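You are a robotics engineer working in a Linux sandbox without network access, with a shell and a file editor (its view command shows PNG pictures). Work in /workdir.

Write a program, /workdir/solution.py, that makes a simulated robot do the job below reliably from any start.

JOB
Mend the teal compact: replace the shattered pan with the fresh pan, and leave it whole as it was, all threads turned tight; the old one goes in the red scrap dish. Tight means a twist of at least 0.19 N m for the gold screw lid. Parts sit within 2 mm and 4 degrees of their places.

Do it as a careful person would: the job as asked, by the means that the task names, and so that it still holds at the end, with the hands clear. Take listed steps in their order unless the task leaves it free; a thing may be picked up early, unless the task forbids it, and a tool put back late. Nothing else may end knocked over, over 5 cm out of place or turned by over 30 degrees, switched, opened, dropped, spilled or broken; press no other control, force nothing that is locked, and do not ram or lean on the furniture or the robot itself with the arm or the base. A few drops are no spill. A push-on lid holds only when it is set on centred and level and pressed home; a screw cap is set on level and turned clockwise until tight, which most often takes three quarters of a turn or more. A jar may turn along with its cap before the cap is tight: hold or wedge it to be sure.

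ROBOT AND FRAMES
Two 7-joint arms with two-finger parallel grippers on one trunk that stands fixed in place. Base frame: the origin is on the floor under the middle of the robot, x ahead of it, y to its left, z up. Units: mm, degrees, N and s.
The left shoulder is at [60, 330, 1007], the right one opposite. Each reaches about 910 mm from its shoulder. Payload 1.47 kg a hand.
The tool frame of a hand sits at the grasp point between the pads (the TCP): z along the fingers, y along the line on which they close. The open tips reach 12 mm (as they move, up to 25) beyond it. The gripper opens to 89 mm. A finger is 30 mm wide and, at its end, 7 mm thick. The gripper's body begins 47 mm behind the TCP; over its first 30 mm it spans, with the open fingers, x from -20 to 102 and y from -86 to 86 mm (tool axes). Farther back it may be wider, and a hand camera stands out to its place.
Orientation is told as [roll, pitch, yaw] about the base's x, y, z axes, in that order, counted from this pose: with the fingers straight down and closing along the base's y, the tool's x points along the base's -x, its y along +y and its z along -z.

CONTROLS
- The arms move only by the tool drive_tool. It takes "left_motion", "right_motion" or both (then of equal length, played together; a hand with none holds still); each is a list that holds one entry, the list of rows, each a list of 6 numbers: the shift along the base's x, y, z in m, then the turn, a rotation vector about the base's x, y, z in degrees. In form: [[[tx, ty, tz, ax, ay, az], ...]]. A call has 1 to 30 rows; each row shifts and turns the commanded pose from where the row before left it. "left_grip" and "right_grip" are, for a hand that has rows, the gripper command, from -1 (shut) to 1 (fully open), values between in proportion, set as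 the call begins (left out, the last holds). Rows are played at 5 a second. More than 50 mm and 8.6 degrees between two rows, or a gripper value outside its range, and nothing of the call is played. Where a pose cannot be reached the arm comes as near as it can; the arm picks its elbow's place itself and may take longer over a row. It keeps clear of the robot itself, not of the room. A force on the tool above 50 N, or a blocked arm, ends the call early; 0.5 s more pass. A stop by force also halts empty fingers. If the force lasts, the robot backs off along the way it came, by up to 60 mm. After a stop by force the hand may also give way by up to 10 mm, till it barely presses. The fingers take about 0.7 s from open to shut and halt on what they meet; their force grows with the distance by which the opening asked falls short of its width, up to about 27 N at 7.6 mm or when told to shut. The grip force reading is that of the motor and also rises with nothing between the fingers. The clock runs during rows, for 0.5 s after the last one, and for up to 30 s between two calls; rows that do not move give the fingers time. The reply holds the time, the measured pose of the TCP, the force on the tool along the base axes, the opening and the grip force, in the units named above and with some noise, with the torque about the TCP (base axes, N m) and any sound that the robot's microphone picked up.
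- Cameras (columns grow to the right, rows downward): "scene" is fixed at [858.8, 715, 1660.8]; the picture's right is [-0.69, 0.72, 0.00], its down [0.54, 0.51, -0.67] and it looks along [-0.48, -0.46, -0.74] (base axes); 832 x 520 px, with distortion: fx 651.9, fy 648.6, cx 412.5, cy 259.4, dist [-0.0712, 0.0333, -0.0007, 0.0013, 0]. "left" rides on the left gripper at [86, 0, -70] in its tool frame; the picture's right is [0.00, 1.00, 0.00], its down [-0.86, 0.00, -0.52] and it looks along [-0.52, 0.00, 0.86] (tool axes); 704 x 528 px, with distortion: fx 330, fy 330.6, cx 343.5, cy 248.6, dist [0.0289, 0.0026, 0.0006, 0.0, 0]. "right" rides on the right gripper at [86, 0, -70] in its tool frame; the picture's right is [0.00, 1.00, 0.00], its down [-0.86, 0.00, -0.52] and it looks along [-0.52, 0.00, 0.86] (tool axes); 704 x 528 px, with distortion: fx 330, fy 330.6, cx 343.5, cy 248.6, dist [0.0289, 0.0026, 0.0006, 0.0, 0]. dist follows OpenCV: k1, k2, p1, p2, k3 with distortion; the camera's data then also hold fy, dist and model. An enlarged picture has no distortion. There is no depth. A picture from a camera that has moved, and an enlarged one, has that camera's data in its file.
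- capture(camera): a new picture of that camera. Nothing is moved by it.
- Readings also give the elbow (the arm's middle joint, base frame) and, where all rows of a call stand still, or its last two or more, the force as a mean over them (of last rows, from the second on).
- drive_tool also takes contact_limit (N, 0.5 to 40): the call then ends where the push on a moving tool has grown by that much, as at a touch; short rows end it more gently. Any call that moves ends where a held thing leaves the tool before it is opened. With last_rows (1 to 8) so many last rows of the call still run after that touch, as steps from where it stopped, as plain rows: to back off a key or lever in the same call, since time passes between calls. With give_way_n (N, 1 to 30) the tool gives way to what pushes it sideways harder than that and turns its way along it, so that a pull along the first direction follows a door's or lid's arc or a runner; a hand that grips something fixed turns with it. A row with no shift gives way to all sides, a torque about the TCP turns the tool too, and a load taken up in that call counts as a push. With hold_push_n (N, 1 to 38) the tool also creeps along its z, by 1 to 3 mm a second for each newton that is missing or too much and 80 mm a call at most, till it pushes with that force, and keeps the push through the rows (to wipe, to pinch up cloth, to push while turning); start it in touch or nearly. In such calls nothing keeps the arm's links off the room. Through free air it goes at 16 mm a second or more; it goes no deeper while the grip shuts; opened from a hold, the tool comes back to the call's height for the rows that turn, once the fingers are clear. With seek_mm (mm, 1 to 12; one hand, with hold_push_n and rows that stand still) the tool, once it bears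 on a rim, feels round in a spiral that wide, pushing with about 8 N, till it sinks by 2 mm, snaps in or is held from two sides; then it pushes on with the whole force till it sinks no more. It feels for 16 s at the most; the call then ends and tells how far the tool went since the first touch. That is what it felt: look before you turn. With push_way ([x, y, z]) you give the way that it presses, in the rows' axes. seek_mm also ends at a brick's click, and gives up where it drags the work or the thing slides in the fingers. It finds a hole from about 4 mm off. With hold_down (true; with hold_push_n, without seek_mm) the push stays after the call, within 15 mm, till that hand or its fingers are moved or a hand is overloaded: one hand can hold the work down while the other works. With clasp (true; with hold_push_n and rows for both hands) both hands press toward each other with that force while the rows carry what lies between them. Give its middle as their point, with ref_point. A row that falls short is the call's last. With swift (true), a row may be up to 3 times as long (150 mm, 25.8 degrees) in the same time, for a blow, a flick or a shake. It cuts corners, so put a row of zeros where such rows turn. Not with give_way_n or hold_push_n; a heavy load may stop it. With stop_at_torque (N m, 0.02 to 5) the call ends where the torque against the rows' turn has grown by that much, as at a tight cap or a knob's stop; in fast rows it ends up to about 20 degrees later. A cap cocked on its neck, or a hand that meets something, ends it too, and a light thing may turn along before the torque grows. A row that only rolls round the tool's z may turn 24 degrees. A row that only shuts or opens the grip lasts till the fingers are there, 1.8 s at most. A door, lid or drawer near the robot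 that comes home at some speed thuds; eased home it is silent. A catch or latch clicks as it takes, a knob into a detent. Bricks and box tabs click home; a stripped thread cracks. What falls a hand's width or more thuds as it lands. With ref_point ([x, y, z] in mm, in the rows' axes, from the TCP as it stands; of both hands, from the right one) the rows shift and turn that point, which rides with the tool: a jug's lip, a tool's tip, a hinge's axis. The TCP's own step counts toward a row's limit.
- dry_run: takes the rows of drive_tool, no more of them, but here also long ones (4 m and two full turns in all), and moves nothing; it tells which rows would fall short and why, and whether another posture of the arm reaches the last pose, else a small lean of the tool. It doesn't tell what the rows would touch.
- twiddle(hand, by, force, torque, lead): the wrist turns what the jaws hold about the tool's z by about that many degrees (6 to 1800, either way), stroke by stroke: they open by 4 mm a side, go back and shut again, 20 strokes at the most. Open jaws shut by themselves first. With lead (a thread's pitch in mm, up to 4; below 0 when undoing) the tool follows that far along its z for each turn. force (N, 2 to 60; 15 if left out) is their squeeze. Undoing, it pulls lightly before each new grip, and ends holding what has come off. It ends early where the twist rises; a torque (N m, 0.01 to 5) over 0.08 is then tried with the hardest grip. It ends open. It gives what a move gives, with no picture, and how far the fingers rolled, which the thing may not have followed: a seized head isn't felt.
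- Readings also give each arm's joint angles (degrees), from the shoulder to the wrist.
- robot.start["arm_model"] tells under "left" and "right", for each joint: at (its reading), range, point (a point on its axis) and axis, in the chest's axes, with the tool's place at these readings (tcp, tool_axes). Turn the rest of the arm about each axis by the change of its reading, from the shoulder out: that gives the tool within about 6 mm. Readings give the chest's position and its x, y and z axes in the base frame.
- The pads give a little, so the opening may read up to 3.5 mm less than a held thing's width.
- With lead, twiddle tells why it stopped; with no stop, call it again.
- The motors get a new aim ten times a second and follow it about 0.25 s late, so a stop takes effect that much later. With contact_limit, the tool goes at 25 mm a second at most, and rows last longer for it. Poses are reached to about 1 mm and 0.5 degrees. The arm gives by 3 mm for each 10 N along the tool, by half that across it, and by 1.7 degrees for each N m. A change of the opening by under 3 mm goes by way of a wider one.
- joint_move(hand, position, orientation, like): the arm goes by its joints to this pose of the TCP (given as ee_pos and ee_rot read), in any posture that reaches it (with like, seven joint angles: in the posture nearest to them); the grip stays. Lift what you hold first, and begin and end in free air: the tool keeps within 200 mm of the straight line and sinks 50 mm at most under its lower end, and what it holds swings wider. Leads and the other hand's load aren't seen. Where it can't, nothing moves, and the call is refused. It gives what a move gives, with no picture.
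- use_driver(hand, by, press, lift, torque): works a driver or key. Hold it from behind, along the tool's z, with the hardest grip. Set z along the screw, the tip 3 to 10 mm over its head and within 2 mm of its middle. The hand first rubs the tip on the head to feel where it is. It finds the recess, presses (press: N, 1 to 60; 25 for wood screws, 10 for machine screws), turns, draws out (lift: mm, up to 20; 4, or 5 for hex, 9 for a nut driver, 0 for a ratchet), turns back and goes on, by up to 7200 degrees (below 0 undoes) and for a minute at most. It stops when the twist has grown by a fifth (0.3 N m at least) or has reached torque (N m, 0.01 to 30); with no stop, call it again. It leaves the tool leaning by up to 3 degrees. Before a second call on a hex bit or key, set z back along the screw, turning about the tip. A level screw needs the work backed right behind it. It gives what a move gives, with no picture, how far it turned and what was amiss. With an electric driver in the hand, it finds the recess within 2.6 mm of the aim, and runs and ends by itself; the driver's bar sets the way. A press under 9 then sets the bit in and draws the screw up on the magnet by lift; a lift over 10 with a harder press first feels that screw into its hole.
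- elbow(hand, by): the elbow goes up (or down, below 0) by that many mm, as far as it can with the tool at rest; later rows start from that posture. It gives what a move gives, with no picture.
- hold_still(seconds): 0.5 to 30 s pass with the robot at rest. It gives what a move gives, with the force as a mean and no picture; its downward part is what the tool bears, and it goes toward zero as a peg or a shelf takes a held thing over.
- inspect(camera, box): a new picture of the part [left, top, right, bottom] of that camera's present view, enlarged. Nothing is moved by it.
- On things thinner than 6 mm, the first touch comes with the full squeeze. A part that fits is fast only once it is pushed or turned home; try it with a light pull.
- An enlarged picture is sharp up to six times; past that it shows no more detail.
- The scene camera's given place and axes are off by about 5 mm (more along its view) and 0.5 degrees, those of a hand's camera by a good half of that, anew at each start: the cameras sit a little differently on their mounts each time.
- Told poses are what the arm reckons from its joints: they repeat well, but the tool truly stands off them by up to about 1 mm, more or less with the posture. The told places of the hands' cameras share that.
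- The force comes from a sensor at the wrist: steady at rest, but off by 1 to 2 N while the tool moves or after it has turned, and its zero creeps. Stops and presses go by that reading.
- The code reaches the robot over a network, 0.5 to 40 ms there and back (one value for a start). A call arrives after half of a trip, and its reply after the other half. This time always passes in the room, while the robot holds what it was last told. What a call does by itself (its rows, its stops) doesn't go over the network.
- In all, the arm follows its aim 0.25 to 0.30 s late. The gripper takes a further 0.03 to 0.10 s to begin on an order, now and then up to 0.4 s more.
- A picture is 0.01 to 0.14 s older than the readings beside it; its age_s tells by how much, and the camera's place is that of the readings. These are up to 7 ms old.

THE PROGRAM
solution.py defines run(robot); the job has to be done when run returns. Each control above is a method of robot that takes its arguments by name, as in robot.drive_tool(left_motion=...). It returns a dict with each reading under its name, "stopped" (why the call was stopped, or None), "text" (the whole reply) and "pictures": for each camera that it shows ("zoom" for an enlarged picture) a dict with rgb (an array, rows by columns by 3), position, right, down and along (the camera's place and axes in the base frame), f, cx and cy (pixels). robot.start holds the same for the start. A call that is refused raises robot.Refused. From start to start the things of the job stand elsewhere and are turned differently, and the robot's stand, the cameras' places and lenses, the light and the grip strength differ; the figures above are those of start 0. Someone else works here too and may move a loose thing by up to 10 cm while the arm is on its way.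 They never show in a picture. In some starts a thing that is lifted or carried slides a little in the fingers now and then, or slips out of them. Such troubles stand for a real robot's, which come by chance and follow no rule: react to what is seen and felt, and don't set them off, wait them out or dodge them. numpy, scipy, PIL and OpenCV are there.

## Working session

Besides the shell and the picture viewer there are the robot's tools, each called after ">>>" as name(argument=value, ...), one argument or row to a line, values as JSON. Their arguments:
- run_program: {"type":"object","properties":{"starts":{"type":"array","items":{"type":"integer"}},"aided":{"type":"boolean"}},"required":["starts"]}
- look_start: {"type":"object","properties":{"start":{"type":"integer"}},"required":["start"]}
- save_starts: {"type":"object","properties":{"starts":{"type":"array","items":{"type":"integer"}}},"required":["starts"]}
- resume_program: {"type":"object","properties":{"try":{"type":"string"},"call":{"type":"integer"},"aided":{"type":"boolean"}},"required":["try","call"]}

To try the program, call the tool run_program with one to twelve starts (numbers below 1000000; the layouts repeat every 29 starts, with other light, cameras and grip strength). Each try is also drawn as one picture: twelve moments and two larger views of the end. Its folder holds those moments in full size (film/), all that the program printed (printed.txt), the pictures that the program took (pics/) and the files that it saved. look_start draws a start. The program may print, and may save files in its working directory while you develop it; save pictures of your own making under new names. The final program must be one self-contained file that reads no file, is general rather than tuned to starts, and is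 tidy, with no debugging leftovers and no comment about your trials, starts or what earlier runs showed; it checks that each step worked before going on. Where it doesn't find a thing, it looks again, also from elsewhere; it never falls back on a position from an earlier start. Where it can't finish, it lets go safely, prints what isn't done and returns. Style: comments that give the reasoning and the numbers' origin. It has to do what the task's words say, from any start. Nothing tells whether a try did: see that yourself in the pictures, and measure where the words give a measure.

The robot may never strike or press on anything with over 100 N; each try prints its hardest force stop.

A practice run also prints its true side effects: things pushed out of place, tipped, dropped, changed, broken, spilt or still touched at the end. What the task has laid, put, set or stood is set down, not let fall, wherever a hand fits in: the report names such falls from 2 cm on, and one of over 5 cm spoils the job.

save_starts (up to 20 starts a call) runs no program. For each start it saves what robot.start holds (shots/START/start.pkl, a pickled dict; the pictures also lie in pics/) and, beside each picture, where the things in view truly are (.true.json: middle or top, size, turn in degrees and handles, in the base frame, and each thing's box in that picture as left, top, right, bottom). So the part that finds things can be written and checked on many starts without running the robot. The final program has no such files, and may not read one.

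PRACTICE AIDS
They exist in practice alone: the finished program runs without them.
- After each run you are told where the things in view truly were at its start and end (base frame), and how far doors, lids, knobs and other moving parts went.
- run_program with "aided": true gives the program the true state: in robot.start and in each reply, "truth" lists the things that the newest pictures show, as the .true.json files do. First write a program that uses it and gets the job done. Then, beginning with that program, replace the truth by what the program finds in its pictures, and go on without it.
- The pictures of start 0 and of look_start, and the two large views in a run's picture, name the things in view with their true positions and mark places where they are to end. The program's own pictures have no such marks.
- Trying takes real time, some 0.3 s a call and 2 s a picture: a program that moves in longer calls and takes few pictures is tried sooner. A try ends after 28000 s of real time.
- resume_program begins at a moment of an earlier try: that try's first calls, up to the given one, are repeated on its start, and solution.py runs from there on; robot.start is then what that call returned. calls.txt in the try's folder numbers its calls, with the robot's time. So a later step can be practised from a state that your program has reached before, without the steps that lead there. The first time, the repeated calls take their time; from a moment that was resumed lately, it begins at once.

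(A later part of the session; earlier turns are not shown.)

```bash
cd /workdir && sed -n 1,420p dev/final.py
```

```text
"""Mend the teal compact.

The gold lid is unscrewed and laid on the work board, the shattered pan is set into the red dish,
the fresh pan into the compact, and the lid is screwed down again.

Lid, pans and the compact's collar are round and of known size, so one enlarged picture from a
hand camera gives a part's place and tilt. Every part is looked at just before it is gripped, in
the fingers just before it is set down, and once more afterwards. A step that did not work is
begun again from what is then seen. Units: mm, degrees, N and N m, in the base frame.
"""
import itertools
import math
import operator
from collections import namedtuple
from contextlib import suppress

import cv2
import numpy as np
from scipy.signal import fftconvolve
from scipy.spatial.transform import Rotation

UP = np.array([0.0, 0.0, 1.0])
# Axes of a part that has fallen and lies askew on something: every 12 degrees, up to 36.
ASKEW = [Rotation.from_euler('yz', [12 * ring, 60 * k / ring], degrees=True).apply(UP)
         for ring in (1, 2, 3) for k in range(6 * ring)]

# The parts' measured sizes. level: height of the top over the board when the part is in the compact.
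# bite: how far below the top the fingertips hold it; in the compact they then stay clear of what
# is underneath. outline: the circles that show as edges, each as radius, depth below the top, half
# angle of the arc (on the camera's side) that the part does not hide itself, and a sign that tells
# the two edges of a pan's thin silver rim apart: outward, 1 leads onto the silver and -1 off it.
Part = namedtuple('Part', 'name width height level bite outline')
PAN_OUTLINE = ((21.4, 0, 180, 1), (22.15, 0, 180, -1), (22.15, 10, 60, 0))
LID_OUTLINE = ((22, 0, 180, 0), (27.5, 0, 180, 0), (28.5, 1, 120, 0), (28.5, 14, 60, 0))
LID = Part('gold lid', 57, 14, 25, 10.5, LID_OUTLINE)
OLD = Part('shattered pan', 44, 10, 21, 5.5, PAN_OUTLINE)
FRESH = Part('fresh pan', 44, 10, 21, 5.5, PAN_OUTLINE)
COLLAR = Part('empty compact', 52, 3, 14, 0, ((23.1, 0, 180, 0), (25.9, 0, 180, 0)))
STACK = (LID, OLD, FRESH, COLLAR)    # what can be uppermost in the compact
BODY, COMPACT_RADIUS = 11, 43        # the teal body: its height, and out to the corners of its 64 mm square
DISH_SIDE, DISH_FLOOR, DISH_RIM = 105, 4, 16
PITCH = 2.5                          # of the lid's thread, which is one turn long
TIGHT = 0.27                         # the 0.19 asked for plus a margin; twice this would shift the board

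HOVER = 42           # TCP over a part's top when it is looked at: the fingers then hide none of it
CARRY = 26           # underside of a carried part over the board: 5 more than the level of a seated pan
SPARE = 14           # opening beyond a part's width; more would only bring the fingers near other things
ROLLS = (55, 305)    # what the wrist can do (see Arm), less 5 degrees at either end
TRIES = 8

Pose = namedtuple('Pose', 'top axis')
score_of = operator.itemgetter(0)


class Mishap(Exception):
    """A move did not end as planned; the step can be begun again."""


class Stuck(Exception):
    """The job cannot go on."""


def unit(vectors):
    return vectors / np.linalg.norm(vectors, axis=-1, keepdims=True)


def apart(a, b):
    """Distance as seen from above."""
    return np.linalg.norm(np.asarray(a)[..., :2] - np.asarray(b)[..., :2], axis=-1)


def at_height(point, z):
    return np.array([point[0], point[1], z], float)


def tilt(pose):
    return math.degrees(math.acos(min(pose.axis[2], 1.0)))


def underside(part, pose):
    """The middle of a part's bottom, lowered to the height of its lowest point."""
    return pose.top - part.height * pose.axis - part.width / 2 * math.sin(math.radians(tilt(pose))) * UP


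def tip_reach(gap):
    """How far the fingertips stand beyond the TCP: they swing forward as they close."""
    return np.interp(gap, [0, 36, 45, 58, 67, 76, 89], [24.3, 24.3, 23.6, 21.2, 19.4, 17.0, 12.2])


# ---------------------------------------------------------------------------------------- seeing

class View:
    """A picture with its camera; shift corrects the camera's told place."""

    def __init__(self, picture, shift=0.0):
        self.rgb = cv2.GaussianBlur(picture['rgb'].astype(np.float32), (0, 0), 0.8)
        self.eye = np.array(picture['position']) + shift
        self.axes = np.array([picture['right'], picture['down'], picture['along']])
        self.focal = np.array([picture['f'], picture.get('fy', picture['f'])])
        self.middle = np.array([picture['cx'], picture['cy']])
        self.dist = picture.get('dist', np.zeros(5))

    def pixel(self, points):
        seen = (points - self.eye) @ self.axes.T
        x, y = np.clip(np.moveaxis(seen[..., :2] / np.maximum(seen[..., 2:], 1), -1, 0), -2, 2)
        k1, k2, p1, p2, k3 = self.dist
        r2 = x * x + y * y
        radial = 1 + r2 * (k1 + r2 * (k2 + r2 * k3))
        u = x * radial + 2 * p1 * x * y + p2 * (r2 + 2 * x * x)
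        v = y * radial + 2 * p2 * x * y + p1 * (r2 + 2 * y * y)
        return np.stack([u, v], -1) * self.focal + self.middle

    def scale(self, point):
        """Pixels per mm at a point."""
        return self.focal[0] / max((point - self.eye) @ self.axes[2], 1)

    def sample(self, pixels):
        """Colours at a grid of pixels; not a number outside the picture."""
        return cv2.remap(self.rgb, pixels.astype(np.float32), None, cv2.INTER_LINEAR,
                         borderValue=(np.nan,) * 3)

    def flat(self, centre, half, cell, axis=UP):
        """A square about centre and across axis: its grid of points, and their colours."""
        steps = np.arange(-half, half + 1, cell)
        along_x = unit(np.cross([0, 1, 0], axis))
        grid = centre + steps[:, None, None] * along_x + steps[:, None] * np.cross(axis, along_x)
        return grid, self.sample(self.pixel(grid))

    def circle(self, pose, radius, depth=0, span=180):
        """Points every 3 degrees on a circle about a part's axis, and the tangents there."""
        near = unit(np.cross(pose.axis, np.cross(self.eye - pose.top, pose.axis)))
        angles = np.radians(np.arange(1.5 - span, span, 3))[:, None]
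        outward = np.cos(angles) * near + np.sin(angles) * np.cross(pose.axis, near)
        return pose.top - depth * pose.axis + radius * outward, np.cross(pose.axis, outward)

    def band(self, pose, radii, depth=0, span=180):
        """Colours on such circles, a row for each radius."""
        return self.sample(self.pixel(np.stack([self.circle(pose, r, depth, span)[0] for r in radii])))


def hsv(rgb):
    hue, saturation, value = np.moveaxis(cv2.cvtColor(rgb, cv2.COLOR_RGB2HSV), -1, 0)
    return (hue + 30) % 360 - 30, saturation, value


# The colour classes are wide, so that a colour cast does not matter; shape tells the rest.
def red(rgb, least=0.2):
    """Where it mirrors a lamp the dish is pale; a search asks for more saturation, to rule out wood."""
    hue, saturation, value = hsv(rgb)
    return (hue > -15) & (hue < 11) & (saturation > least) & (value > 45)


def warm(rgb):
    """Powder or gold; where gold mirrors a lamp it is white."""
    hue, saturation, value = hsv(rgb)
    return (hue > 15) & (hue < 70) & (saturation > 0.2) | (value > 225)


def teal(rgb):
    hue, saturation, _ = hsv(rgb)
    return (hue > 145) & (hue < 202) & (saturation > 0.14)


def tint(rgb):
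    """Each colour's share of the light, which a shadow hardly changes."""
    return rgb / (rgb.sum(-1, keepdims=True) + 1)


def round_places(view, part, around, spread, slack, axes=(UP,)):
    """Likely places of a part within spread of around and slack of its height, each as a list of poses.

    The picture is laid flat at several heights, across each of the axes, and matched with the
    part's top circles. Edge directions are doubled and edge strengths levelled, so that contrast
    and its sign drop out. A match counts in full only where the part has powder's or gold's colour.
    """
    rim = 31
    x, y = np.mgrid[-rim:rim + 1, -rim:rim + 1]
    radius = np.hypot(x, y)
    ring = sum(np.exp(-0.5 * (radius - r) ** 2) for r, depth, *_ in part.outline if depth == 0)
    template = ring / ring.sum() * np.exp(-2j * np.arctan2(y, x))
    face = radius < 19 if part in (OLD, FRESH) else abs(radius - 24.6) < 1
    peaks = []
    for axis, rise in itertools.product(axes, np.linspace(-slack, slack, 7)):
        grid, rgb = view.flat(around + rise * UP, spread + rim, 1, axis)
        along_x, along_y = np.gradient(np.sqrt(rgb), axis=(0, 1))
        edges = np.nan_to_num(((along_x + 1j * along_y) ** 2).sum(2))
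        score = fftconvolve(edges / (np.abs(edges) + 0.1), template, 'valid').real
        score *= np.clip(fftconvolve(warm(rgb), face / face.sum(), 'valid') / 0.8, 0.3, 1)
        best = (score == cv2.dilate(score, np.ones((15, 15)))) & (score > 0.2)
        peaks += [(s, Pose(top, axis)) for s, top in zip(score[best], grid[rim:-rim, rim:-rim][best])]
    places = []
    # Of two like matches the one nearer to the expected place comes first.
    for _, pose in sorted(peaks, key=lambda peak: apart(peak[1].top, around) / 500 - peak[0])[:200]:
        sight = unit(pose.top - view.eye)
        same = [poses for poses in places if np.linalg.norm(np.cross(poses[0].top - view.eye, sight)) < 15]
        if same:
            same[0].append(pose)
        else:
            places.append([pose])
    return places[:3]


def fit_outline(view, part, pose, windows):
    """Draws the part's outline onto the picture's edges, sought within ever narrower windows (mm).

    Returns the share of the outline that lies on an edge, and the pose.
    """
    signs = np.concatenate([np.full(2 * span // 3, sign) for *_, span, sign in part.outline])
    for window in windows:
        points, tangents = map(np.vstack, zip(*(view.circle(pose, *edge[:3]) for edge in part.outline)))
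        pixels, scale = view.pixel(points), view.scale(pose.top)
        normals = unit(view.pixel(points + tangents) - pixels + 1e-9)[:, ::-1] * [-1, 1]
        sigma = np.clip(window * scale, 0.8, 40)
        steps = np.arange(-int(2.5 * sigma) - 3, int(2.5 * sigma) + 4)
        strips = np.sqrt(view.sample(pixels[:, None] + steps[:, None] * normals[:, None]))
        change = np.nan_to_num(np.diff(strips, axis=1))
        slope = np.linalg.norm(change, axis=2)
        # From powder onto the silver rim the picture turns brighter or, in shadow, less yellow.
        onto_silver = np.where((change[..., 2] > 0) | (change[..., 2] - change[..., 1] > 0.1 * slope), 1, -1)
        before, here, after = slope[:, :-2], slope[:, 1:-1], slope[:, 2:]
        is_edge = (here > before) & (here >= after) & (onto_silver[:, 1:-1] * signs[:, None] >= 0)
        # A parabola through three slopes places an edge between pixels; slopes under 0.25 are grain.
        offsets = steps[1:-2] + 0.5 + 0.5 * (after - before) / np.where(is_edge, 2 * here - before - after, 1)
        weights = is_edge * here ** 2 / (here ** 2 + 0.25 ** 2) * np.exp(-0.5 * (offsets / sigma) ** 2)
        chosen = np.arange(len(points)), weights.argmax(1)
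        offset, weight = offsets[chosen], weights[chosen]
        # One damped least squares step in three shifts and two tilts (as mm at a 25 mm radius).
        moves = [*np.eye(3), *(np.cross(axis, points - pose.top) / 25 for axis in np.eye(3)[:2])]
        effect = np.stack([((view.pixel(points + m) - pixels) * normals).sum(1) for m in moves], 1)
        step = np.linalg.solve(effect.T * weight @ effect + 0.05 * scale ** 2 * np.eye(5),
                               effect.T @ (weight * offset))
        pose = Pose(pose.top + step[:3], Rotation.from_rotvec([*step[3:] / 25, 0]).apply(pose.axis))
    return weight.mean(), pose


def looks_like(view, part, pose):
    inside, ring = view.band(pose, range(6, 19)), view.band(pose, [24, 25])
    # Glare can bleach over a third of a gold ring.
    if part is LID:
        return warm(ring).mean() > 0.5
    if part is COLLAR:
        return warm(ring).mean() > 0.6 > warm(inside).mean()
    # Going round, a fresh pan's ridges keep their colour (2 % from step to step). Cracks do not: 15 % in
    # shadow, 7 % where they are lit and bare a third of the silver floor. In between, neither is believed.
    change = np.abs(inside - np.roll(inside, 2, axis=1)).mean() / inside.mean()
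    if part is OLD:
        return change > 0.055 and warm(inside).mean() > 0.6
    return change < 0.045 and warm(inside).mean() > 0.7


def stands_on_teal(view, part, pose):
    """Whether the compact's body shows round a part.

    A pale teal is near grey, so the camera's colour cast is taken out first. It shows just beyond the
    body, where board, frame and fingers are all neutral; held to a sixth, the red dish cannot pass for one.
    """
    body = view.band(pose, [30, 33, 36], part.level - BODY, 90)
    beyond = view.band(pose, range(46, 60, 2), part.level)
    cast = np.clip(3 * np.nanmedian(tint(beyond), axis=(0, 1)), 5 / 6, 7 / 6)
    return teal(body / cast).mean() > 0.2


def best_fit(view, part, guesses):
    """A fit can settle on neighbouring edges at a wrong distance, so it is begun from several guesses,
    and again from nearer and farther."""
    windows = (3, 2, 1.5, 1, 0.7, 0.5, 0.35, 0.25, 0.2, 0.2)
    fits = [fit_outline(view, part, guess, windows[skip:]) for guess in guesses[:7] for skip in (0, 2)]
    _, rough = max(fits, key=score_of)
    fits += [fit_outline(view, part, Pose(rough.top + k * (rough.top - view.eye), rough.axis), windows[2:])
             for k in (-0.06, -0.03, 0.03, 0.06)]
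    return max(fits, key=score_of)


def measure(view, part, guesses):
    """The pose of a part in an enlarged picture, or None if what is there is something else.

    Over half of the outline has to lie on edges, which a single circle of some other thing cannot
    give. With less than 0.7 the part may be lying askew, so tilted poses are tried as well.
    """
    fits = [best_fit(view, part, guesses)]
    if fits[0][0] < 0.7:
        places = round_places(view, part, guesses[0].top, 15, 12, ASKEW)
        fits += [best_fit(view, part, askew) for askew in places[:1]]
    share, pose = max(fits, key=score_of)
    return pose if share > 0.52 and tilt(pose) < 45 and looks_like(view, part, pose) else None


def dish_from_afar(views):
    """Where two of the views agree on a red patch of the dish's size, at any table's height."""
    cell = 7
    side = DISH_SIDE // cell
    best, place = 0.3, None
    for z in range(500, 1000, 5):
        matches = []
        for view in views:
            grid, rgb = view.flat(np.array([650, 0, z]), 600, cell)
            inside, all_round = (cv2.boxFilter(red(rgb, 0.38).astype(np.float32), -1, (n, n), normalize=False)
                                 for n in (side, side + 8))
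            matches.append(np.maximum(inside - (all_round - inside), 0) / side ** 2)
        second, first = np.sort(matches, axis=0)[-2:]
        agreed = np.sqrt(first * second)
        if agreed.max() > best:
            best, place = agreed.max(), grid.reshape(-1, 3)[agreed.argmax()]
    return place


def dish_from_above(view, around):
    """The dish's middle, if all four sides are in view. At half its height, its walls shift it least."""
    grid, rgb = view.flat(around, 250, 2)
    patches, _ = cv2.findContours(red(rgb, 0.38).astype(np.uint8), cv2.RETR_EXTERNAL, cv2.CHAIN_APPROX_NONE)
    for patch in sorted(patches, key=cv2.contourArea, reverse=True):
        (column, row), sides, _ = cv2.minAreaRect(patch)
        if all(abs(2 * side - DISH_SIDE) < 14 for side in sides):
            return grid[round(row), round(column)]
    return None


def free_spots(view, compact):
    """Places with a lid's radius and 6 mm more of bare board all round.

    Bare board has the tint that prevails beside the compact, and is neither dark like a finger nor
    white like the compact's frame.
    """
    grid, rgb = view.flat(compact, 200, 2)
    board = np.nanmedian(rgb[np.abs(apart(grid, compact) - 70) < 10], axis=0)
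    light = rgb.sum(2) / board.sum()
    bare = (np.abs(tint(rgb) - tint(board)).max(2) < 0.025) & (light > 0.55) & (light < 1.35)
    bare = np.pad(cv2.medianBlur(bare.astype(np.uint8), 3), 1)
    room = 2 * cv2.distanceTransform(bare, cv2.DIST_L2, 5)[1:-1, 1:-1]
    return grid[room > LID.width / 2 + 6]


def covered(view, spot, spots):
    """The share of one of the free spots that no longer looks like the rest of them.

    A colour cast can make the grey board itself look warm, so only the difference in tint counts: that
    is 0.01 on bare board, and 0.1 or more on powder, gold and the dish.
    """
    board = np.nanmedian(view.sample(view.pixel(np.vstack([spot, spots[::10]])[None])), axis=(0, 1))
    rgb = view.band(Pose(spot, UP), range(4, 30, 2))
    return (np.abs(tint(rgb) - tint(board)).max(2) > 0.04).mean()


# ---------------------------------------------------------------------------------------- moving

class Arm:
    """One arm. It is sent to a place, a yaw and a lean, which tips the fingers away from the robot.

    Roll is the yaw counted from the arm's heading. The wrist's range covers rolls from 50 to 310;
    at 180 the hand camera is on the far side.
    """

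    def __init__(self, robot, side):
        self.robot, self.side = robot, side
        self.shoulder = np.add(robot.start['chest position'], robot.start['arm_model'][side]['point'][0])
        self.home = self.shoulder + [400, 0, 30]       # high, and out of the other arm's way
        self.reading = robot.start
        self.lean = 0
        self.mount = np.zeros(3)                       # correction of the camera's place, tool axes
        self.droop = 0.0                               # how much lower the hand is than it is told to be
        self.calibrated = False
        self.held = None                               # the part in the fingers ...
        self.hold = None                               # ... and its pose in the tool's frame
        self.close_up = None                           # the last enlarged picture

    def read(self, name):
        return np.array(self.reading[f'{self.side}_{name}'], float)

    @property
    def place(self):
        return self.read('ee_pos') - self.droop * UP

    @property
    def yaw(self):
        """Without a jump anywhere in the wrist's range."""
        return self.yaw_at(self.place, (self.read('ee_rot')[2] - self.yaw_at(self.place, 0)) % 360)

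    @property
    def posture(self):
        """Place and the robot's three angles, as six numbers."""
        return np.r_[self.place, self.read('ee_rot')[:2], self.yaw]

    @property
    def gap(self):
        return float(self.read('finger_gap'))

    @staticmethod
    def tool(yaw, lean):
        """The tool's axes; the robot counts its angles from fingers down with x pointing back."""
        return Rotation.from_euler('xyz', [0, 180 + lean, yaw], degrees=True)

    @property
    def axes(self):
        return Rotation.from_euler('xyz', self.read('ee_rot'), degrees=True) * self.tool(0, 0)

    @property
    def load(self):
        """The pose of the held part."""
        return Pose(self.place + self.axes.apply(self.hold.top), self.axes.apply(self.hold.axis))

    @load.setter
    def load(self, pose):
        self.hold = Pose(*self.axes.inv().apply([pose.top - self.place, pose.axis]))

    def yaw_at(self, place, roll):
        return math.degrees(math.atan2(place[1] - self.shoulder[1], place[0] - self.shoulder[0])) + roll

    def lean_for(self, place):
        """The least lean at which the TCP gets to a place (or to each of many).

        By the arm model the wrist lies 247 mm behind the TCP and 76 mm to its side, and goes up to
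        about 650 mm from the shoulder; 641 keeps the elbow a little bent.
        """
        lean = np.radians(np.arange(46))
        out = apart(place, self.shoulder)[..., None] - 247 * np.sin(lean) - 76 * np.cos(lean)
        up = np.asarray(place)[..., 2:] - self.shoulder[2] + 247 * np.cos(lean) - 76 * np.sin(lean)
        reached = np.hypot(out, up) < 641
        return np.where(reached.any(-1), reached.argmax(-1), 90)

    def within_reach(self, place, lean):
```

```bash
cd /workdir && sed -n 420,780p dev/final.py
```

```text
    def within_reach(self, place, lean):
        """The place, drawn toward the shoulder as far as that lean needs."""
        while self.lean_for(place) > lean and apart(place, self.shoulder) > 400:
            place = place + 2 * unit(at_height(self.shoulder - place, 0))
        return place

    def tips_at(self, point, gap):
        """The TCP's place that puts the fingertips at a point.

        A leaning fingertip's lower corner is deeper than its middle, by half its 30 mm width.
        """
        return point + 15 * math.sin(math.radians(self.lean)) * UP - tip_reach(gap) * self.axes.apply(UP)

    def drive(self, rows, gap=None, **limits):
        grip = {} if gap is None else {f'{self.side}_grip': float(np.clip(gap / 44.5 - 1, -1, 1))}
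        self.reading = self.robot.drive_tool(**{f'{self.side}_motion': [rows.tolist()]}, **grip, **limits)
        return self.reading['stopped']

    def follow(self, postures, gap=None, **limits):
        """Goes through postures, of which the first is the present one. Tells whether a limit ended it."""
        turns = Rotation.from_euler('xyz', postures[:, 3:], degrees=True)
        rows = np.c_[np.diff(postures[:, :3], axis=0) / 1000,
                     (turns[1:] * turns[:-1].inv()).as_rotvec(degrees=True)]
        for first in range(0, len(rows), 30):
            stopped = self.drive(rows[first:first + 30], gap, **limits)
            if stopped:
                break
        if self.held and self.gap < self.held.width - 8:
            lost, self.held = self.held, None
            raise Mishap(f'the {lost.name} left the fingers')
        if stopped and not limits:
            raise Mishap(f'the {self.side} arm was stopped ({stopped})')
        return bool(stopped)

    def shift(self, by, step, **options):
        """Changes the posture evenly, by step mm and 8 degrees a row at most."""
        count = math.ceil(max(np.linalg.norm(by[:3]) / step, np.linalg.norm(by[3:]) / 8, 1))
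        return self.follow(self.posture + np.linspace(0, by, count + 1), **options)

    def move(self, place, yaw=None, lean=None, step=30, **options):
        """A straight move. It counts from the measured posture, so that errors do not add up."""
        self.lean = self.lean if lean is None else lean
        goal = np.r_[place, 0, self.lean, self.yaw if yaw is None else yaw]
        touched = self.shift(goal - self.posture, step, **options)
        if not touched and np.linalg.norm(self.place - place) > 8:
            raise Mishap(f'the {self.side} arm fell short')
        return touched

    def rise(self, by, step=30, **limits):
        return self.shift(np.r_[by * UP, 0, 0, 0], step, **limits)

    def come_down(self, place):
        """Goes down onto a place and tells whether a touch came first.

        Poses are reached to about 1 mm; the last 5 mm make good the first part's error.
        """
        return any(self.move(place + over * UP, step=3, contact_limit=3) for over in (5, 0))

    def feel_down(self, z):
        """Goes straight down to z or to a touch; at 1 mm a row the arm's lag adds only about 4 N.

        The moving sensor is off by up to 2 N, so a touch counts only when it comes twice at one height.
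        """
        first = math.inf
        while self.rise(z - self.place[2], step=1, contact_limit=2):
            if first - self.place[2] < 1.5:
                return True
            first = self.place[2]
        return False

    def turn(self, by, rate, thread=0.0, **limits):
        """Turns the upright hand, rate degrees a row, rising along a thread of that pitch.

        A held lid has to turn about its own axis, or it would drag the board along. The fingers
        centre it between them, so that axis can be off the TCP only along the tool's x.
        """
        angles = np.linspace(0, by, math.ceil(abs(by) / rate) + 1)[:, None]
        lever = at_height(self.axes.apply([-self.hold.top[0] if self.held else 0, 0, 0]), 0)
        shifts = Rotation.from_rotvec(angles * UP, degrees=True).apply(lever) - lever + angles / 360 * thread * UP
        return self.follow(self.posture + np.c_[shifts, angles * UP], **limits)

    def set_gap(self, gap):
        """A row that stands still lasts till the fingers are there."""
        self.drive(np.zeros((1, 6)), gap)

    def grip(self, part, pose):
        self.set_gap(0)
        # The pads give by up to 3.5 mm.
        gap = self.gap
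        if not -4 < gap - part.width < 2.5:
            self.set_gap(max(gap + 4, part.width + SPARE))
            raise Mishap(f'the fingers did not close on the {part.name} (opening {gap:.0f} mm)')
        self.held, self.load = part, pose

    def release(self):
        self.held = None
        self.set_gap(self.gap + SPARE)

    def unfold(self):
        """From any posture to home, elbow up and wrist in mid range. Tells whether that was possible."""
        try:
            self.reading = self.robot.joint_move(hand=self.side, position=self.home.tolist(),
                                                 orientation=[0, 0, 180], like=[0, 0, 0, 100, 0, 80, 0])
        except self.robot.Refused:
            return False
        self.lean = 0
        return not self.reading['stopped']

    def withdraw(self):
        if np.linalg.norm(self.place - self.home) > 6:
            self.move(self.within_reach(self.place + 50 * UP, self.lean))
            self.move(self.home, 180, 0, step=45)

    def picture(self):
        return View(self.robot.capture(camera=self.side)['pictures'][self.side], self.axes.apply(self.mount))

    def zoom(self, view, point):
        """An enlarged picture of the 120 mm about a point of the present view."""
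        size = np.array(view.rgb.shape[1::-1])
        half = size / 2 * np.clip(120 * view.scale(point) / size[0], 1 / 6, 1)
        middle = np.clip(view.pixel(point), half, size - half)
        reply = self.robot.inspect(camera=self.side, box=[int(v) for v in (*(middle - half), *(middle + half))])
        self.close_up = View(reply['pictures']['zoom'], self.axes.apply(self.mount))
        return self.close_up

    def look(self, part, around, spread=30, slack=12):
        """The part's pose, if it is in view within spread of around and within slack of that height."""
        view = self.picture()
        for guesses in round_places(view, part, around, spread, slack):
            pose = measure(self.zoom(view, guesses[0].top), part, guesses)
            if pose and abs(pose.top[2] - around[2]) < slack + 8:
                return pose
        return None


# ---------------------------------------------------------------------------------------- the job

class Job:
    def __init__(self, robot):
        self.robot = robot
        self.arms = [Arm(robot, 'left'), Arm(robot, 'right')]
        self.arm = None            # the arm at work; the other waits at home
        self.board = None          # height of the board's top
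        self.compact = None        # middle of the compact, at that height
        self.dish = None           # middle of the dish
        self.stand = None          # top of the little stand on which the fresh pan waits
        self.spots = None          # free places on the board
        self.seen = {}             # where each part was last seen or set down
        self.failed_grips = 0      # in a row
        self.steps = [
            ('take off the gold lid', LID, self.lay_lid_aside, self.lid_is_aside),
            ('put the shattered pan in the red dish', OLD, self.scrap_old_pan, self.is_in_dish),
            ('set the fresh pan into the compact', FRESH, self.seat_fresh_pan, self.pan_is_seated),
            ('screw the gold lid on tight', LID, self.close_compact, self.lid_is_home),
        ]
        self.to_do = [step[0] for step in self.steps]
        self.twist = TIGHT         # with which the lid was last tightened; 0 once it is loosened

    # ---- finding things

    def in_compact(self, part):
        return self.compact + part.level * UP

    def least_lean(self, arm, places):
        return max(int(arm.lean_for(place + HOVER * UP)) for place in places)

    def best_arm(self, places, keep=0.5):
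        """The arm that reaches the places most upright; the one at work may lean keep degrees more."""
        return min(self.arms, key=lambda arm: (self.least_lean(arm, places) - keep * (arm is self.arm),
                                               apart(arm.shoulder, places[0])))

    def use(self, arm):
        if self.arm not in (None, arm):
            self.arm.withdraw()
        self.arm = arm

    def overlook(self, point):
        """Brings a camera 300 mm over a point; with a lean of 12 the fingers are out of its way."""
        self.use(self.best_arm([point], keep=15))
        self.arm.move(self.arm.within_reach(point + [-70, 0, 215], 12), 180, 12, step=45, gap=89)

    def search(self, name, around, find):
        """Looks from above, then from other places, till find returns something."""
        for shift in ([0, 0, 0], [0, 110, 0], [0, -110, 0], [-100, 0, 0], [70, 0, 0], [0, 0, 80]):
            self.overlook(around + shift)
            found = find()
            if found is not None:
                return found
        raise Stuck(f'the {name} is not to be seen')

    def search_part(self, part, around):
        return self.search(part.name, around, lambda: self.arm.look(part, around, 220, 15))

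    def spot_compact(self, parts, spread, slack):
        """The compact is known by whichever of the parts is uppermost in it, with teal round about."""
        for part in parts:
            pose = self.arm.look(part, self.in_compact(part), spread, slack)
            if pose and stands_on_teal(self.arm.close_up, part, pose):
                return part, pose
        return None

    def search_compact(self):
        _, pose = self.search('teal compact', self.compact, lambda: self.spot_compact(STACK, 220, 12))
        self.compact = at_height(pose.top, self.board)

    def search_dish(self):
        around = at_height(self.dish, self.board + DISH_RIM / 2)
        self.dish = self.search('red dish', around, lambda: dish_from_above(self.arm.picture(), around))

    def search_spots(self):
        def find():
            spots = free_spots(self.arm.picture(), self.compact)
            return spots if len(spots) else None
        self.spots = self.search('free part of the board', self.compact, find)

    def hover(self, top, yaw, lean, gap):
        """Brings the empty hand over a part; it comes from the side only when it is high enough."""
        arm = self.arm
        place = top - HOVER * Arm.tool(yaw, lean).apply(UP)
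        place = arm.within_reach(at_height(place, max(place[2], self.board + COLLAR.level + HOVER)), lean)
        if arm.place[2] < place[2] - 5:
            arm.rise(place[2] - arm.place[2])
        arm.move(place, yaw, lean, step=40, gap=gap)

    def locate(self, part, plan):
        """Gets the hand over a part and returns its pose. plan(pose) gives the arm, yaw and lean.

        A part that is not where it was is followed, and if need be searched for from above.
        """
        from_above = None
        for _ in range(TRIES):
            expected = self.seen[part]
            arm, yaw, lean = plan(expected)
            self.use(arm)
            if not arm.calibrated:
                self.calibrate()
            self.hover(expected.top, yaw, lean, part.width + SPARE)
            # Glare or a steep tilt can spoil the close view; one just taken from above is good to 1.5 mm.
            pose = arm.look(part, expected.top, 110) or from_above
            if pose is None:
                self.seen[part] = from_above = self.search_part(part, at_height(expected.top, self.board + 15))
                continue
            self.seen[part], from_above = pose, None
            if np.linalg.norm(pose.top - expected.top) < 8 and abs(tilt(pose) - tilt(expected)) < 4:
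                return pose
        raise Stuck(f'the {part.name} gives no steady place')

    def plan_look(self, pose):
        """For a look alone, the hand stays as it is if it can."""
        arm = self.best_arm([pose.top], keep=10)
        lean = min(self.least_lean(arm, [pose.top]), 30)
        near = arm is self.arm and apart(arm.place, pose.top) < 60 and arm.place[2] < self.board + 120
        if near and lean <= arm.lean and 45 < arm.yaw - arm.yaw_at(pose.top, 0) < 315:
            return arm, arm.yaw, arm.lean
        return arm, arm.yaw_at(pose.top, 180), lean

    def calibrate(self):
        """Finds the camera's true place on the hand by looking at the compact.

        An error of the mount turns with the hand while the compact stays put, so three rolls give
        both, and a check. An error along the tool does not show so; it follows from the known height.
        """
        arm = self.arm
        for _ in range(3):
            parts, terms, tops = STACK, [], []
            for roll in (270, 180, 90, 135, 225):      # the last two stand in for views spoilt by glare
                self.hover(self.in_compact(LID), arm.yaw_at(self.compact, roll), 0, 89)
                found = self.spot_compact(parts, 40, 15)
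                if not found:
                    continue
                parts = [found[0]]
                terms.append(np.c_[np.eye(2), arm.axes.as_matrix()[:2, :2]])
                tops.append(found[1].top)
                if len(tops) < 3:
                    continue
                places = np.array(tops)[:, :2].ravel()
                (x, y, *error), misfit, *_ = np.linalg.lstsq(np.vstack(terms), places, rcond=None)
                if misfit[0] < 1.5:                    # square mm; the arm itself is off by about 0.5 mm
                    arm.mount -= [*error, self.in_compact(parts[0])[2] - np.mean(tops, 0)[2]]
                    self.compact = np.array([x, y, self.board])
                    return self.feel_height(parts[0])
            self.search_compact()
        raise Stuck('the compact gives no steady place')

    def feel_height(self, uppermost):
        """Touches the compact, since a pan's 10 mm side leaves a grip little room for error.

        The first arm's touch gives the board's height, and with it the camera's height on the hand.
        The second arm's tells by how much the two arms differ.
        """
        arm = self.arm
        # At 43 mm the 7 mm fingertips come down on the lid's metal ring and not on its window;
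        # at 57 mm they pass pan and collar and come down on the body.
        gap, level = (43, LID.level) if uppermost is LID else (57, BODY)
        top = self.in_compact(LID)
        self.hover(top, arm.yaw_at(top, 180), self.least_lean(arm, [top]), gap)
        expected = arm.tips_at(self.compact + level * UP, gap)
        arm.move(expected + 16 * UP)
        if not arm.feel_down(expected[2] - 15):
            raise Stuck('the compact is not felt where it is seen')
        error = arm.place[2] - expected[2]
        if not any(other.calibrated for other in self.arms):
            arm.mount[2] -= error
            self.board += error
            self.compact = at_height(self.compact, self.board)
        elif abs(error) < 5:                           # more than that means something lay in the way
            arm.droop = error
        arm.calibrated = True
        arm.rise(25)

    def find_bench(self):
        """Unfolds the arms and finds the dish, whose red shows from afar; it stands on the board."""
        views = [View(picture) for picture in self.robot.start['pictures'].values()]
        folded = [arm for arm in self.arms if not arm.unfold()]
        if not all([arm.unfold() for arm in folded]):          # the other arm may have been in the way
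            raise Stuck('an arm cannot get to its working posture')
        for inward in (None, 35, 0, 65):
            if inward is not None:
                for arm in self.arms:
                    arm.move(arm.home, 180 - inward * np.sign(arm.shoulder[1]), 35)
                views = [View(self.robot.capture(camera=name)['pictures'][name])
                         for name in ('scene', 'left', 'right')]
                for arm in self.arms:
                    arm.move(arm.home, 180, 0)
            self.dish = dish_from_afar(views)
            if self.dish is not None:
                return
        raise Stuck('the red dish is not to be seen')

    def survey(self):
        """Finds all that the job needs before anything is taken apart."""
        self.find_bench()
        # So far the height is good to about 20 mm, and the compact is only known to be near the dish.
        self.compact = self.dish - DISH_RIM / 2 * UP
        _, lid = self.search('teal compact', self.compact, lambda: self.spot_compact([LID], 250, 30))
        self.compact = lid.top - LID.level * UP
        self.board = self.compact[2]
        self.use(self.best_arm([lid.top]))
        if self.least_lean(self.arm, [lid.top]):
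            raise Stuck('the compact is too far off for an upright hand')
        self.calibrate()
        self.seen = {part: Pose(self.in_compact(part), UP) for part in (LID, OLD)}
        self.search_spots()
        self.seen[FRESH] = self.search_part(FRESH, self.compact + 15 * UP)
        self.stand = underside(FRESH, self.seen[FRESH])

    # ---- taking up and setting down

    def obstacles(self, part):
        """All else on the board, as upright cylinders: the middle of the top, and the radius."""
        things = [(self.in_compact(COLLAR), COMPACT_RADIUS), (self.stand, FRESH.width / 2),
                  (at_height(self.dish, self.board + DISH_RIM), DISH_SIDE / math.sqrt(2))]
        return things + [(pose.top, other.width / 2) for other, pose in self.seen.items() if other is not part]

    def grip_yaw(self, arm, part, pose, goal):
        """A yaw that keeps the open fingers off the neighbours and grips a tilted part where it is level.

        Within that, the camera leads the way to goal. After a grip that failed it veers, since
        something unseen may be in the way.
        """
        def cost(roll):
```

```bash
cd /workdir && sed -n 780,1100p dev/final.py; cat dev/t24.py; cat dev/f_drop.py dev/f_misc.py; cat dev/chk.py; cat dev/sumlog.sh
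```

```text
        def cost(roll):
            camera_side, closing = Arm.tool(arm.yaw_at(pose.top, roll), 0).apply(np.eye(3)[:2])
            fingers = pose.top + np.outer([1, -1], closing) * (part.width + SPARE + 7) / 2
            crowding = sum(np.sum(np.maximum(radius + 25 - apart(fingers, top), 0) ** 2)
                           for top, radius in self.obstacles(part) if top[2] > pose.top[2] - part.bite - 0.5)
            slant = math.degrees(abs(closing @ pose.axis)) if tilt(pose) > 3 else 0
            return crowding + 10 * slant ** 2 - 50 * camera_side @ unit(goal - pose.top)
        roll = min(range(75, 286, 15), key=cost) + (0, 20, -20, 45, -45)[self.failed_grips % 5]
        return arm.yaw_at(pose.top, np.clip(roll, *ROLLS))

    def close_in(self, part, pose):
        """From over the part down around it, and shuts the fingers."""
        arm = self.arm
        # Where the part slopes from one finger to the other, its lower side counts.
        lower = part.width / 2 * abs(arm.axes.apply([0, 1, 0]) @ pose.axis)
        goal = arm.tips_at(pose.top - part.bite * pose.axis - lower * UP, part.width)
        arm.move(at_height(goal, arm.place[2]))
        self.failed_grips += 1                         # unless it gets to the end
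        if arm.come_down(goal) and arm.place[2] > goal[2] + 1.5:
            raise Mishap(f'a finger met something beside the {part.name}')
        arm.grip(part, pose)
        self.failed_grips = 0

    def lift(self):
        """No higher than needed: a part that slips out then has little way to fall."""
        arm = self.arm
        arm.rise(max(self.board + CARRY - underside(arm.held, arm.load)[2], 6), step=6)

    def pick_up(self, part, goal, most_lean):
        """Takes up a part. Tells whether this hand can bring it on to goal with at most that lean.

        The lean is the same at both ends, so that a part that lay level arrives level. One that lies
        askew goes to the most upright hand, which is free to choose its yaw.
        """
        def plan(pose):
            places = [pose.top, goal]
            if tilt(pose) > 5 or self.least_lean(self.best_arm(places), places) > most_lean:
                places = [pose.top]
            arm = self.best_arm(places)
            lean = self.least_lean(arm, places)
            if lean > 30:
                raise Stuck(f'the {part.name} is out of reach')
            return arm, arm.yaw_at(np.mean(places, 0), 180) if lean else self.grip_yaw(arm, part, pose, goal), lean

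        self.close_in(part, self.locate(part, plan))
        self.lift()
        return self.least_lean(self.arm, [goal]) <= self.arm.lean <= most_lean

    def stop_short_of(self, place):
        """Carries the part to where the camera sees place beside it."""
        arm = self.arm
        yaw = np.clip(arm.yaw, *(arm.yaw_at(place, roll) for roll in ROLLS))
        short = place - 60 * Arm.tool(yaw, 0).apply([1, 0, 0])
        self.carry(arm.within_reach(at_height(short, arm.place[2]), arm.lean), yaw)

    def carry(self, place, yaw=None):
        arm, part = self.arm, self.arm.held
        try:
            arm.move(at_height(place, arm.place[2]), yaw)
        finally:
            self.seen[part] = Pose(at_height(arm.place, self.board + part.height), UP)

    def set_down(self, place, yaw=None, most_tilt=90):
        """Sets the held part's underside on place, by touch, and keeps hold of it."""
        arm, part = self.arm, self.arm.held
        self.carry(arm.place + place - arm.load.top, yaw)
        arm.load = arm.look(part, arm.load.top, 20) or arm.load        # it may have slid in the fingers
        if tilt(arm.load) > most_tilt:
            raise Mishap(f'the {part.name} is askew in the fingers')
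        goal = arm.place + place - underside(part, arm.load)
        arm.come_down(goal + 4 * UP)
        touched = arm.feel_down(goal[2] - 5)
        self.seen[part] = Pose(place + part.height * UP, UP)
        # On the collar instead of in it, a pan stands 3 mm too high.
        if not touched or arm.place[2] > goal[2] + 2.2:
            if part is LID:
                self.let_go()                          # caught on the thread, it would take the compact along
            raise Mishap(f'the {part.name} did not come to rest at the expected height')

    def let_go(self):
        self.arm.release()
        self.arm.rise(25)

    def lay_aside(self):
        """Lays the held part on the nearest free spot, if possible one that both arms reach upright.

        Something may have been put there meanwhile, so the spot is looked at first. If none looks
        free, the least covered one is taken, and the touch tells.
        """
        arm, part = self.arm, self.arm.held
        over = self.spots + (CARRY + HOVER) * UP
        # Beside the part, the opening fingers need 20 mm.
        crowding = sum(np.maximum(radius + part.width / 2 + 20 - apart(self.spots, top), 0)
                       for top, radius in self.obstacles(part))
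        cost = (apart(self.spots, arm.place) + 10 * crowding + 20 * sum(a.lean_for(over) for a in self.arms)
                + 1000 * (arm.lean_for(over) > arm.lean))
        tried = []
        for _ in range(TRIES):
            spot = self.spots[cost.argmin()]
            self.stop_short_of(spot)
            tried.append((covered(arm.picture(), spot, self.spots), spot))
            if tried[-1][0] < 0.05:
                break
            cost[apart(self.spots, spot) < 30] = np.inf
        self.set_down(min(tried, key=score_of)[1])
        self.let_go()

    def sight_compact(self, part):
        """With a part in hand, measures the compact afresh: any touch can shift it or the board a little."""
        self.stop_short_of(self.compact)
        pose = self.arm.look(part, self.in_compact(part))
        if pose is None or abs(pose.top[2] - self.in_compact(part)[2]) > 3 or tilt(pose) > 4:
            self.lay_aside()
            self.search_compact()
            raise Mishap('the compact is not where it was')
        self.compact = at_height(pose.top, self.board)

    # ---- the thread

    def regrip(self, roll):
        """Opens, winds the wrist back to that roll and grips the lid again, centred on the thread.

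        Returns the twist read with open fingers: the sensor's zero shifts by up to 0.1 N m with the roll.
        """
        arm = self.arm
        arm.release()
        place = self.in_compact(LID) + (tip_reach(LID.width) - LID.bite + 1) * UP
        arm.move(place)
        arm.turn(arm.yaw_at(self.compact, roll) - arm.yaw, 20)
        arm.move(place)
        zero = arm.read('torque')[2]
        arm.grip(LID, Pose(self.in_compact(LID) + UP, UP))
        return zero

    def unscrew(self):
        """Turns the lid off its thread; the compact's frame keeps the compact from turning along."""
        # A lid that has only dropped onto the thread jams when it is turned back: it has to run in first.
        run_in = 0 if self.twist else 60

        def plan(pose):
            arm = self.best_arm([pose.top])
            return arm, arm.yaw_at(pose.top, 70 + run_in), 0

        pose = self.locate(LID, plan)
        arm = self.arm
        self.compact = at_height(pose.top, self.board)
        self.close_in(LID, pose)
        self.twist = 0.0
        # Two strokes are 80 degrees more than the thread is long. Pressing by 1.2 mm (4 N) keeps the
        # loose compact down in its frame.
        for stroke in range(2):
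            if stroke:
                self.regrip(70)
            arm.rise(-1.2)
            if run_in and not stroke:
                arm.turn(-run_in, 7, thread=PITCH, stop_at_torque=0.1)
            if arm.turn(arm.yaw_at(self.compact, 290) - arm.yaw, 12, thread=PITCH, stop_at_torque=2 * TIGHT):
                self.let_go()
                raise Mishap('the lid does not turn back')

    def compact_is_lifted(self):
        """A compact that hangs on the lid shows its teal body where the near side of the collar should be."""
        collar = Pose(self.in_compact(COLLAR), UP)
        view = self.arm.zoom(self.arm.picture(), collar.top)
        return teal(view.band(collar, [24, 24.5, 25], span=30)).mean() > 0.5

    def screw_down(self):
        """Turns the lid, set on the collar, clockwise till it is tight; returns the twist reached.

        The twist grows by about 0.01 N m a degree at the end, so the strokes stop early, at 0.1, and
        the rest is done in small steps. Six strokes are plenty wherever the thread starts.
        """
        arm = self.arm
        for _ in range(6):
            arm.rise(-3.5)                             # about 6 N keep the compact down and the board in place
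            stiff = arm.turn(-210, 7, thread=PITCH, stop_at_torque=0.1)
            zero = self.regrip(300)
            if stiff:
                arm.rise(-1)
                for _ in range(15):
                    arm.turn(-2, 2)
                    twist = arm.read('torque')[2] - zero
                    if twist > TIGHT:
                        return twist
        return 0.0

    # ---- the steps, each with its check

    def take_lid(self):
        """Gets the lid into a hand. Tells whether that hand can bring it to the compact upright and level."""
        lid = self.seen[LID]
        # A lid that falls on the collar catches on the thread only where it lies centred and level.
        if self.twist or apart(lid.top, self.compact) < 2.5 and tilt(lid) < 2.5:
            self.unscrew()
            self.lift()
            fit = True
        else:
            fit = self.pick_up(LID, self.in_compact(LID), 0) and tilt(self.arm.load) < 3
        if apart(self.arm.place, self.compact) < 8 and self.compact_is_lifted():
            self.compact = at_height(self.arm.load.top, self.board)
            self.put_down_here()
            raise Mishap('the lid is still on its thread')
        return fit

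    def lay_lid_aside(self):
        self.take_lid()
        self.lay_aside()

    def lid_is_aside(self, pose):
        return all(apart(pose.top, top) > radius + LID.width / 2 for top, radius in self.obstacles(LID))

    def scrap_old_pan(self):
        self.search_dish()
        floor = at_height(self.dish, self.board + DISH_FLOOR)
        if not self.pick_up(OLD, floor, 8):
            return self.lay_aside()
        self.stop_short_of(floor)
        if red(self.arm.picture().band(Pose(floor, UP), range(10, 40, 3))).mean() < 0.85:
            raise Mishap('the dish is not where it was')
        self.set_down(floor)
        self.let_go()

    def is_in_dish(self, pose):
        """In the dish, the pan lies low and has red all round it: behind its top and before its foot."""
        view = self.arm.zoom(self.arm.picture(), pose.top)
        top, foot = (red(view.band(pose, [23, 24, 25], depth)) for depth in (0, OLD.height))
        return abs(pose.top[2] - self.board - DISH_FLOOR - OLD.height) < 3 and (top | foot).mean() > 0.8

    def seat_fresh_pan(self):
        seat = self.in_compact(FRESH) - FRESH.height * UP
        if not self.pick_up(FRESH, seat, 6) or tilt(self.arm.load) > 5:
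            return self.lay_aside()
        self.sight_compact(COLLAR)
        self.set_down(at_height(self.compact, seat[2]), most_tilt=6)
        self.let_go()

    def pan_is_seated(self, pose):
        """With one side on the collar it would be 1.5 mm too high and tilted by 4 degrees."""
        return (abs(pose.top[2] - self.in_compact(FRESH)[2]) < 1.4 and tilt(pose) < 2.5
                and apart(pose.top, self.compact) < 4)

    def close_compact(self):
        if not self.take_lid():
            return self.lay_aside()
        self.sight_compact(FRESH)
        # Not yet threaded, the lid stands one pitch higher than when tight.
        self.set_down(self.in_compact(LID) + (PITCH - LID.height) * UP, self.arm.yaw_at(self.compact, 300), 3)
        self.twist = self.screw_down()
        self.let_go()

    def lid_is_home(self, pose):
        """A cocked lid goes tight too, but stays high or askew."""
        return (self.twist > TIGHT and abs(pose.top[2] - self.in_compact(LID)[2]) < PITCH * 0.6
                and apart(pose.top, self.compact) < 4 and tilt(pose) < 2.5)

    def put_down_here(self):
        """The last resort for a part in hand: straight down to a touch, so that it does not fall."""
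        with suppress(Mishap):
            self.arm.feel_down(self.board)
        self.let_go()

    def attempt(self, task, action):
        """Runs an action. After a mishap, a part that is still in hand goes to a free spot."""
        try:
            return action()
        except Mishap as mishap:
            print(f'While trying to {task}: {mishap}.')
        with suppress(Mishap):
            if self.arm.held:
                self.lift()
                self.lay_aside()
        if self.arm.held:
            self.put_down_here()
        return False

    def carry_out(self, task, part, act, worked):
        """Whatever the attempt felt like, a look decides whether it worked."""
        for _ in range(TRIES):
            self.attempt(task, act)
            if self.attempt(task, lambda: worked(self.locate(part, self.plan_look))):
                return self.to_do.remove(task)
        raise Stuck(f'{TRIES} attempts to {task} failed')

    def do(self):
        self.survey()
        for step in self.steps:
            self.carry_out(*step)
        # The dish has been out of sight for a while, and someone else works here too.
        self.overlook(self.dish)
        pose = self.arm.look(OLD, self.seen[OLD].top, 110)
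        if not (pose and self.is_in_dish(pose) or self.is_in_dish(self.locate(OLD, self.plan_look))):
            self.to_do.append(self.steps[1][0])
            self.carry_out(*self.steps[1])

    def stand_back(self):
        """Leaves nothing in the fingers and takes the hand away."""
        if self.arm:
            if self.arm.held:
                self.put_down_here()
            self.arm.withdraw()


def run(robot):
    job = Job(robot)
    try:
        job.do()
        print(f'The compact is mended; its lid was tightened with {job.twist:.2f} N m.')
    except (Stuck, Mishap, robot.Refused) as trouble:
        print(f'Stopped: {trouble}. Not done: {"; ".join(job.to_do)}.')
    try:
        job.stand_back()
    except (Mishap, robot.Refused) as trouble:
        print(f'Not done: taking the hand clear ({trouble}).')
import sys,glob,pickle,numpy as np
sys.path.insert(0,'dev')
from chk import load_mod,pic
S=load_mod('dev/final.py')
plan={'214788':(1.05,1,0.95),'1111':(1.07,0.96,0.97),'610009':(0.86,0.8,0.72),'715482':(0.95,1,1.06),'331876':(1.1,1.17,1.25),'309122':(1.25,1.17,1.1),'202':(0.74,0.82,0.84),'2007':(1.04,1.07,0.92)}
def red(rgb,lo,hi,least):
    h,s,v=S.hsv(rgb); return (h>lo)&(h<hi)&(s>least)&(v>45)
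for f,o in pickle.load(open('dev/t23.pkl','rb')):
    sh,top,fresh,old,_=o['raw']
    if not(old and sh>0.6): continue
    st=f.split('start')[1].split('/')[0]; p=pic(f); Z=S.View(dict(p,rgb=np.clip(p['rgb']*np.array(plan[st]),0,255).round())); pose=S.Pose(top,S.UP)
    b=[Z.band(pose,[23,24,25],d) for d in (0,10)]
    r=[float((red(b[0],*k)|red(b[1],*k)).mean()) for k in ((-15,11,.2),(-25,11,.2),(-25,14,.2),(-25,11,.15))]
    if top[2]<792 and 0.15<r[2] and r[0]<0.95:
        h,s,v=S.hsv(b[0]); print(f[5:],np.round(top),np.round(r,2),'hue',np.round(np.nanpercentile(h,[5,50,95])),'sat',np.round(np.nanpercentile(s,[5,50]),2))
import random
def inject(p, key):
    rnd = random.Random(key + SEED); left = [3]
    _move = Arm.move
    def move(self, place, *a, **k):
        if self.held and traceback.extract_stack()[-2].name == 'carry' and left[0] and apart(place, self.place) > 20 and rnd.random() < 0.45:
            left[0] -= 1; f = rnd.uniform(0.05, 1); part = self.held
            _move(self, self.place + f * (np.array(place) - self.place))
            self.held = None; self.set_gap(part.width + 9)
            _move(self, self.place + 25 * UP); self.set_gap(0)
            log('FAULT drop', part.name, round(f, 2))
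            raise Mishap(f'the {part.name} left the fingers')
        return _move(self, place, *a, **k)
    Arm.move = move
SEED = 7
import random
def inject(p, key):
    rnd = random.Random(key + SEED); done = set()
    def once(k):
        if k in done: return False
        done.add(k); return True
    def off(lo, hi):
        a = rnd.uniform(0, 6.28); return rnd.uniform(lo, hi) * np.array([math.cos(a), math.sin(a), 0])
    _set = Job.set_down
    def set_down(self, place, *a, **k):
        if apart(place, self.compact) < 2 and once(('set', self.arm.held.name)):
            o = off(2.2, 5); place = place + o; log('FAULT offset', self.arm.held.name, o)
        return _set(self, place, *a, **k)
    Job.set_down = set_down
    _turn = Arm.turn
    def turn(self, by, *a, **k):
        if k.get('stop_at_torque', 0) > 0.3 and by > 0 and rnd.random() < 0.4 and once('short'):
            by = by * 0.2; log('FAULT short stroke')
        return _turn(self, by, *a, **k)
    Arm.turn = turn
    _pick = Job.pick_up
    def pick_up(self, part, *a):
        if part is not OLD and once(('wrong', part.name)):
            o = off(40, 100); self.seen[part] = Pose(self.seen[part].top + o, UP); log('FAULT wrong place', part.name, o)
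        return _pick(self, part, *a)
    Job.pick_up = pick_up
    _stop = Job.stop_short_of
    _scrap = Job.search_dish
    def search_dish(self):
        _scrap(self)
        if rnd.random() < 0.5 and once('dish'):
            o = off(30, 70); self.dish = self.dish + o; log('FAULT wrong dish', o)
    Job.search_dish = search_dish
SEED = 3
import sys, json, importlib.util, numpy as np
from PIL import Image
def load_mod(path):
    spec=importlib.util.spec_from_file_location('m',path); m=importlib.util.module_from_spec(spec); spec.loader.exec_module(m); return m
def pic(path):
    d=json.load(open(path+'.json')); d['rgb']=np.array(Image.open(path+'.png').convert('RGB')); return d
if __name__=='__main__':
    S=load_mod(sys.argv[1])
    cases=[('runs/055_start862745/pics/028_right','runs/055_start862745/pics/029_zoom',S.FRESH,[628,0,785],220,15),
    ('runs/055_start715482/pics/207_left','runs/055_start715482/pics/208_zoom',S.OLD,[616,-75,782],110,12),
    ('runs/055_start804429/pics/076_right','runs/055_start804429/pics/077_zoom',S.OLD,[628,0,789],110,12),
    ('runs/044_start610003/pics/039_right','runs/044_start610003/pics/040_zoom',S.LID,[678,0,793],110,12)]
    for w,z,part,around,spread,slack in cases:
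        V,Z=S.View(pic(w)),S.View(pic(z))
        pl=S.round_places(V,part,np.array(around,float),spread,slack)
        print(z,[ (np.round(p[0].top,1),len(p)) for p in pl])
        sh,pose=S.best_fit(Z,part,pl[0])
        ins=Z.band(pose,range(6,19)); light=ins.sum(2)
        print('   share %.2f'%sh,np.round(pose.top,1),'tilt %.1f'%S.tilt(pose),'looks',S.looks_like(Z,part,pose),'warm %.2f'%S.warm(ins).mean(),'ring %.2f'%S.warm(Z.band(pose,[24,25])).mean(),'crack %.3f'%(np.abs(light-np.roll(light,2,axis=1)).mean()/light.mean()), 'measure',S.measure(Z,part,pl[0]))
#!/bin/sh
# sumlog.sh NNN
for d in /workdir/runs/$1_*; do echo "== $(basename $d)"; grep -h "FAULT\|PRINT" $d/log.txt | cut -c1-170; done
```

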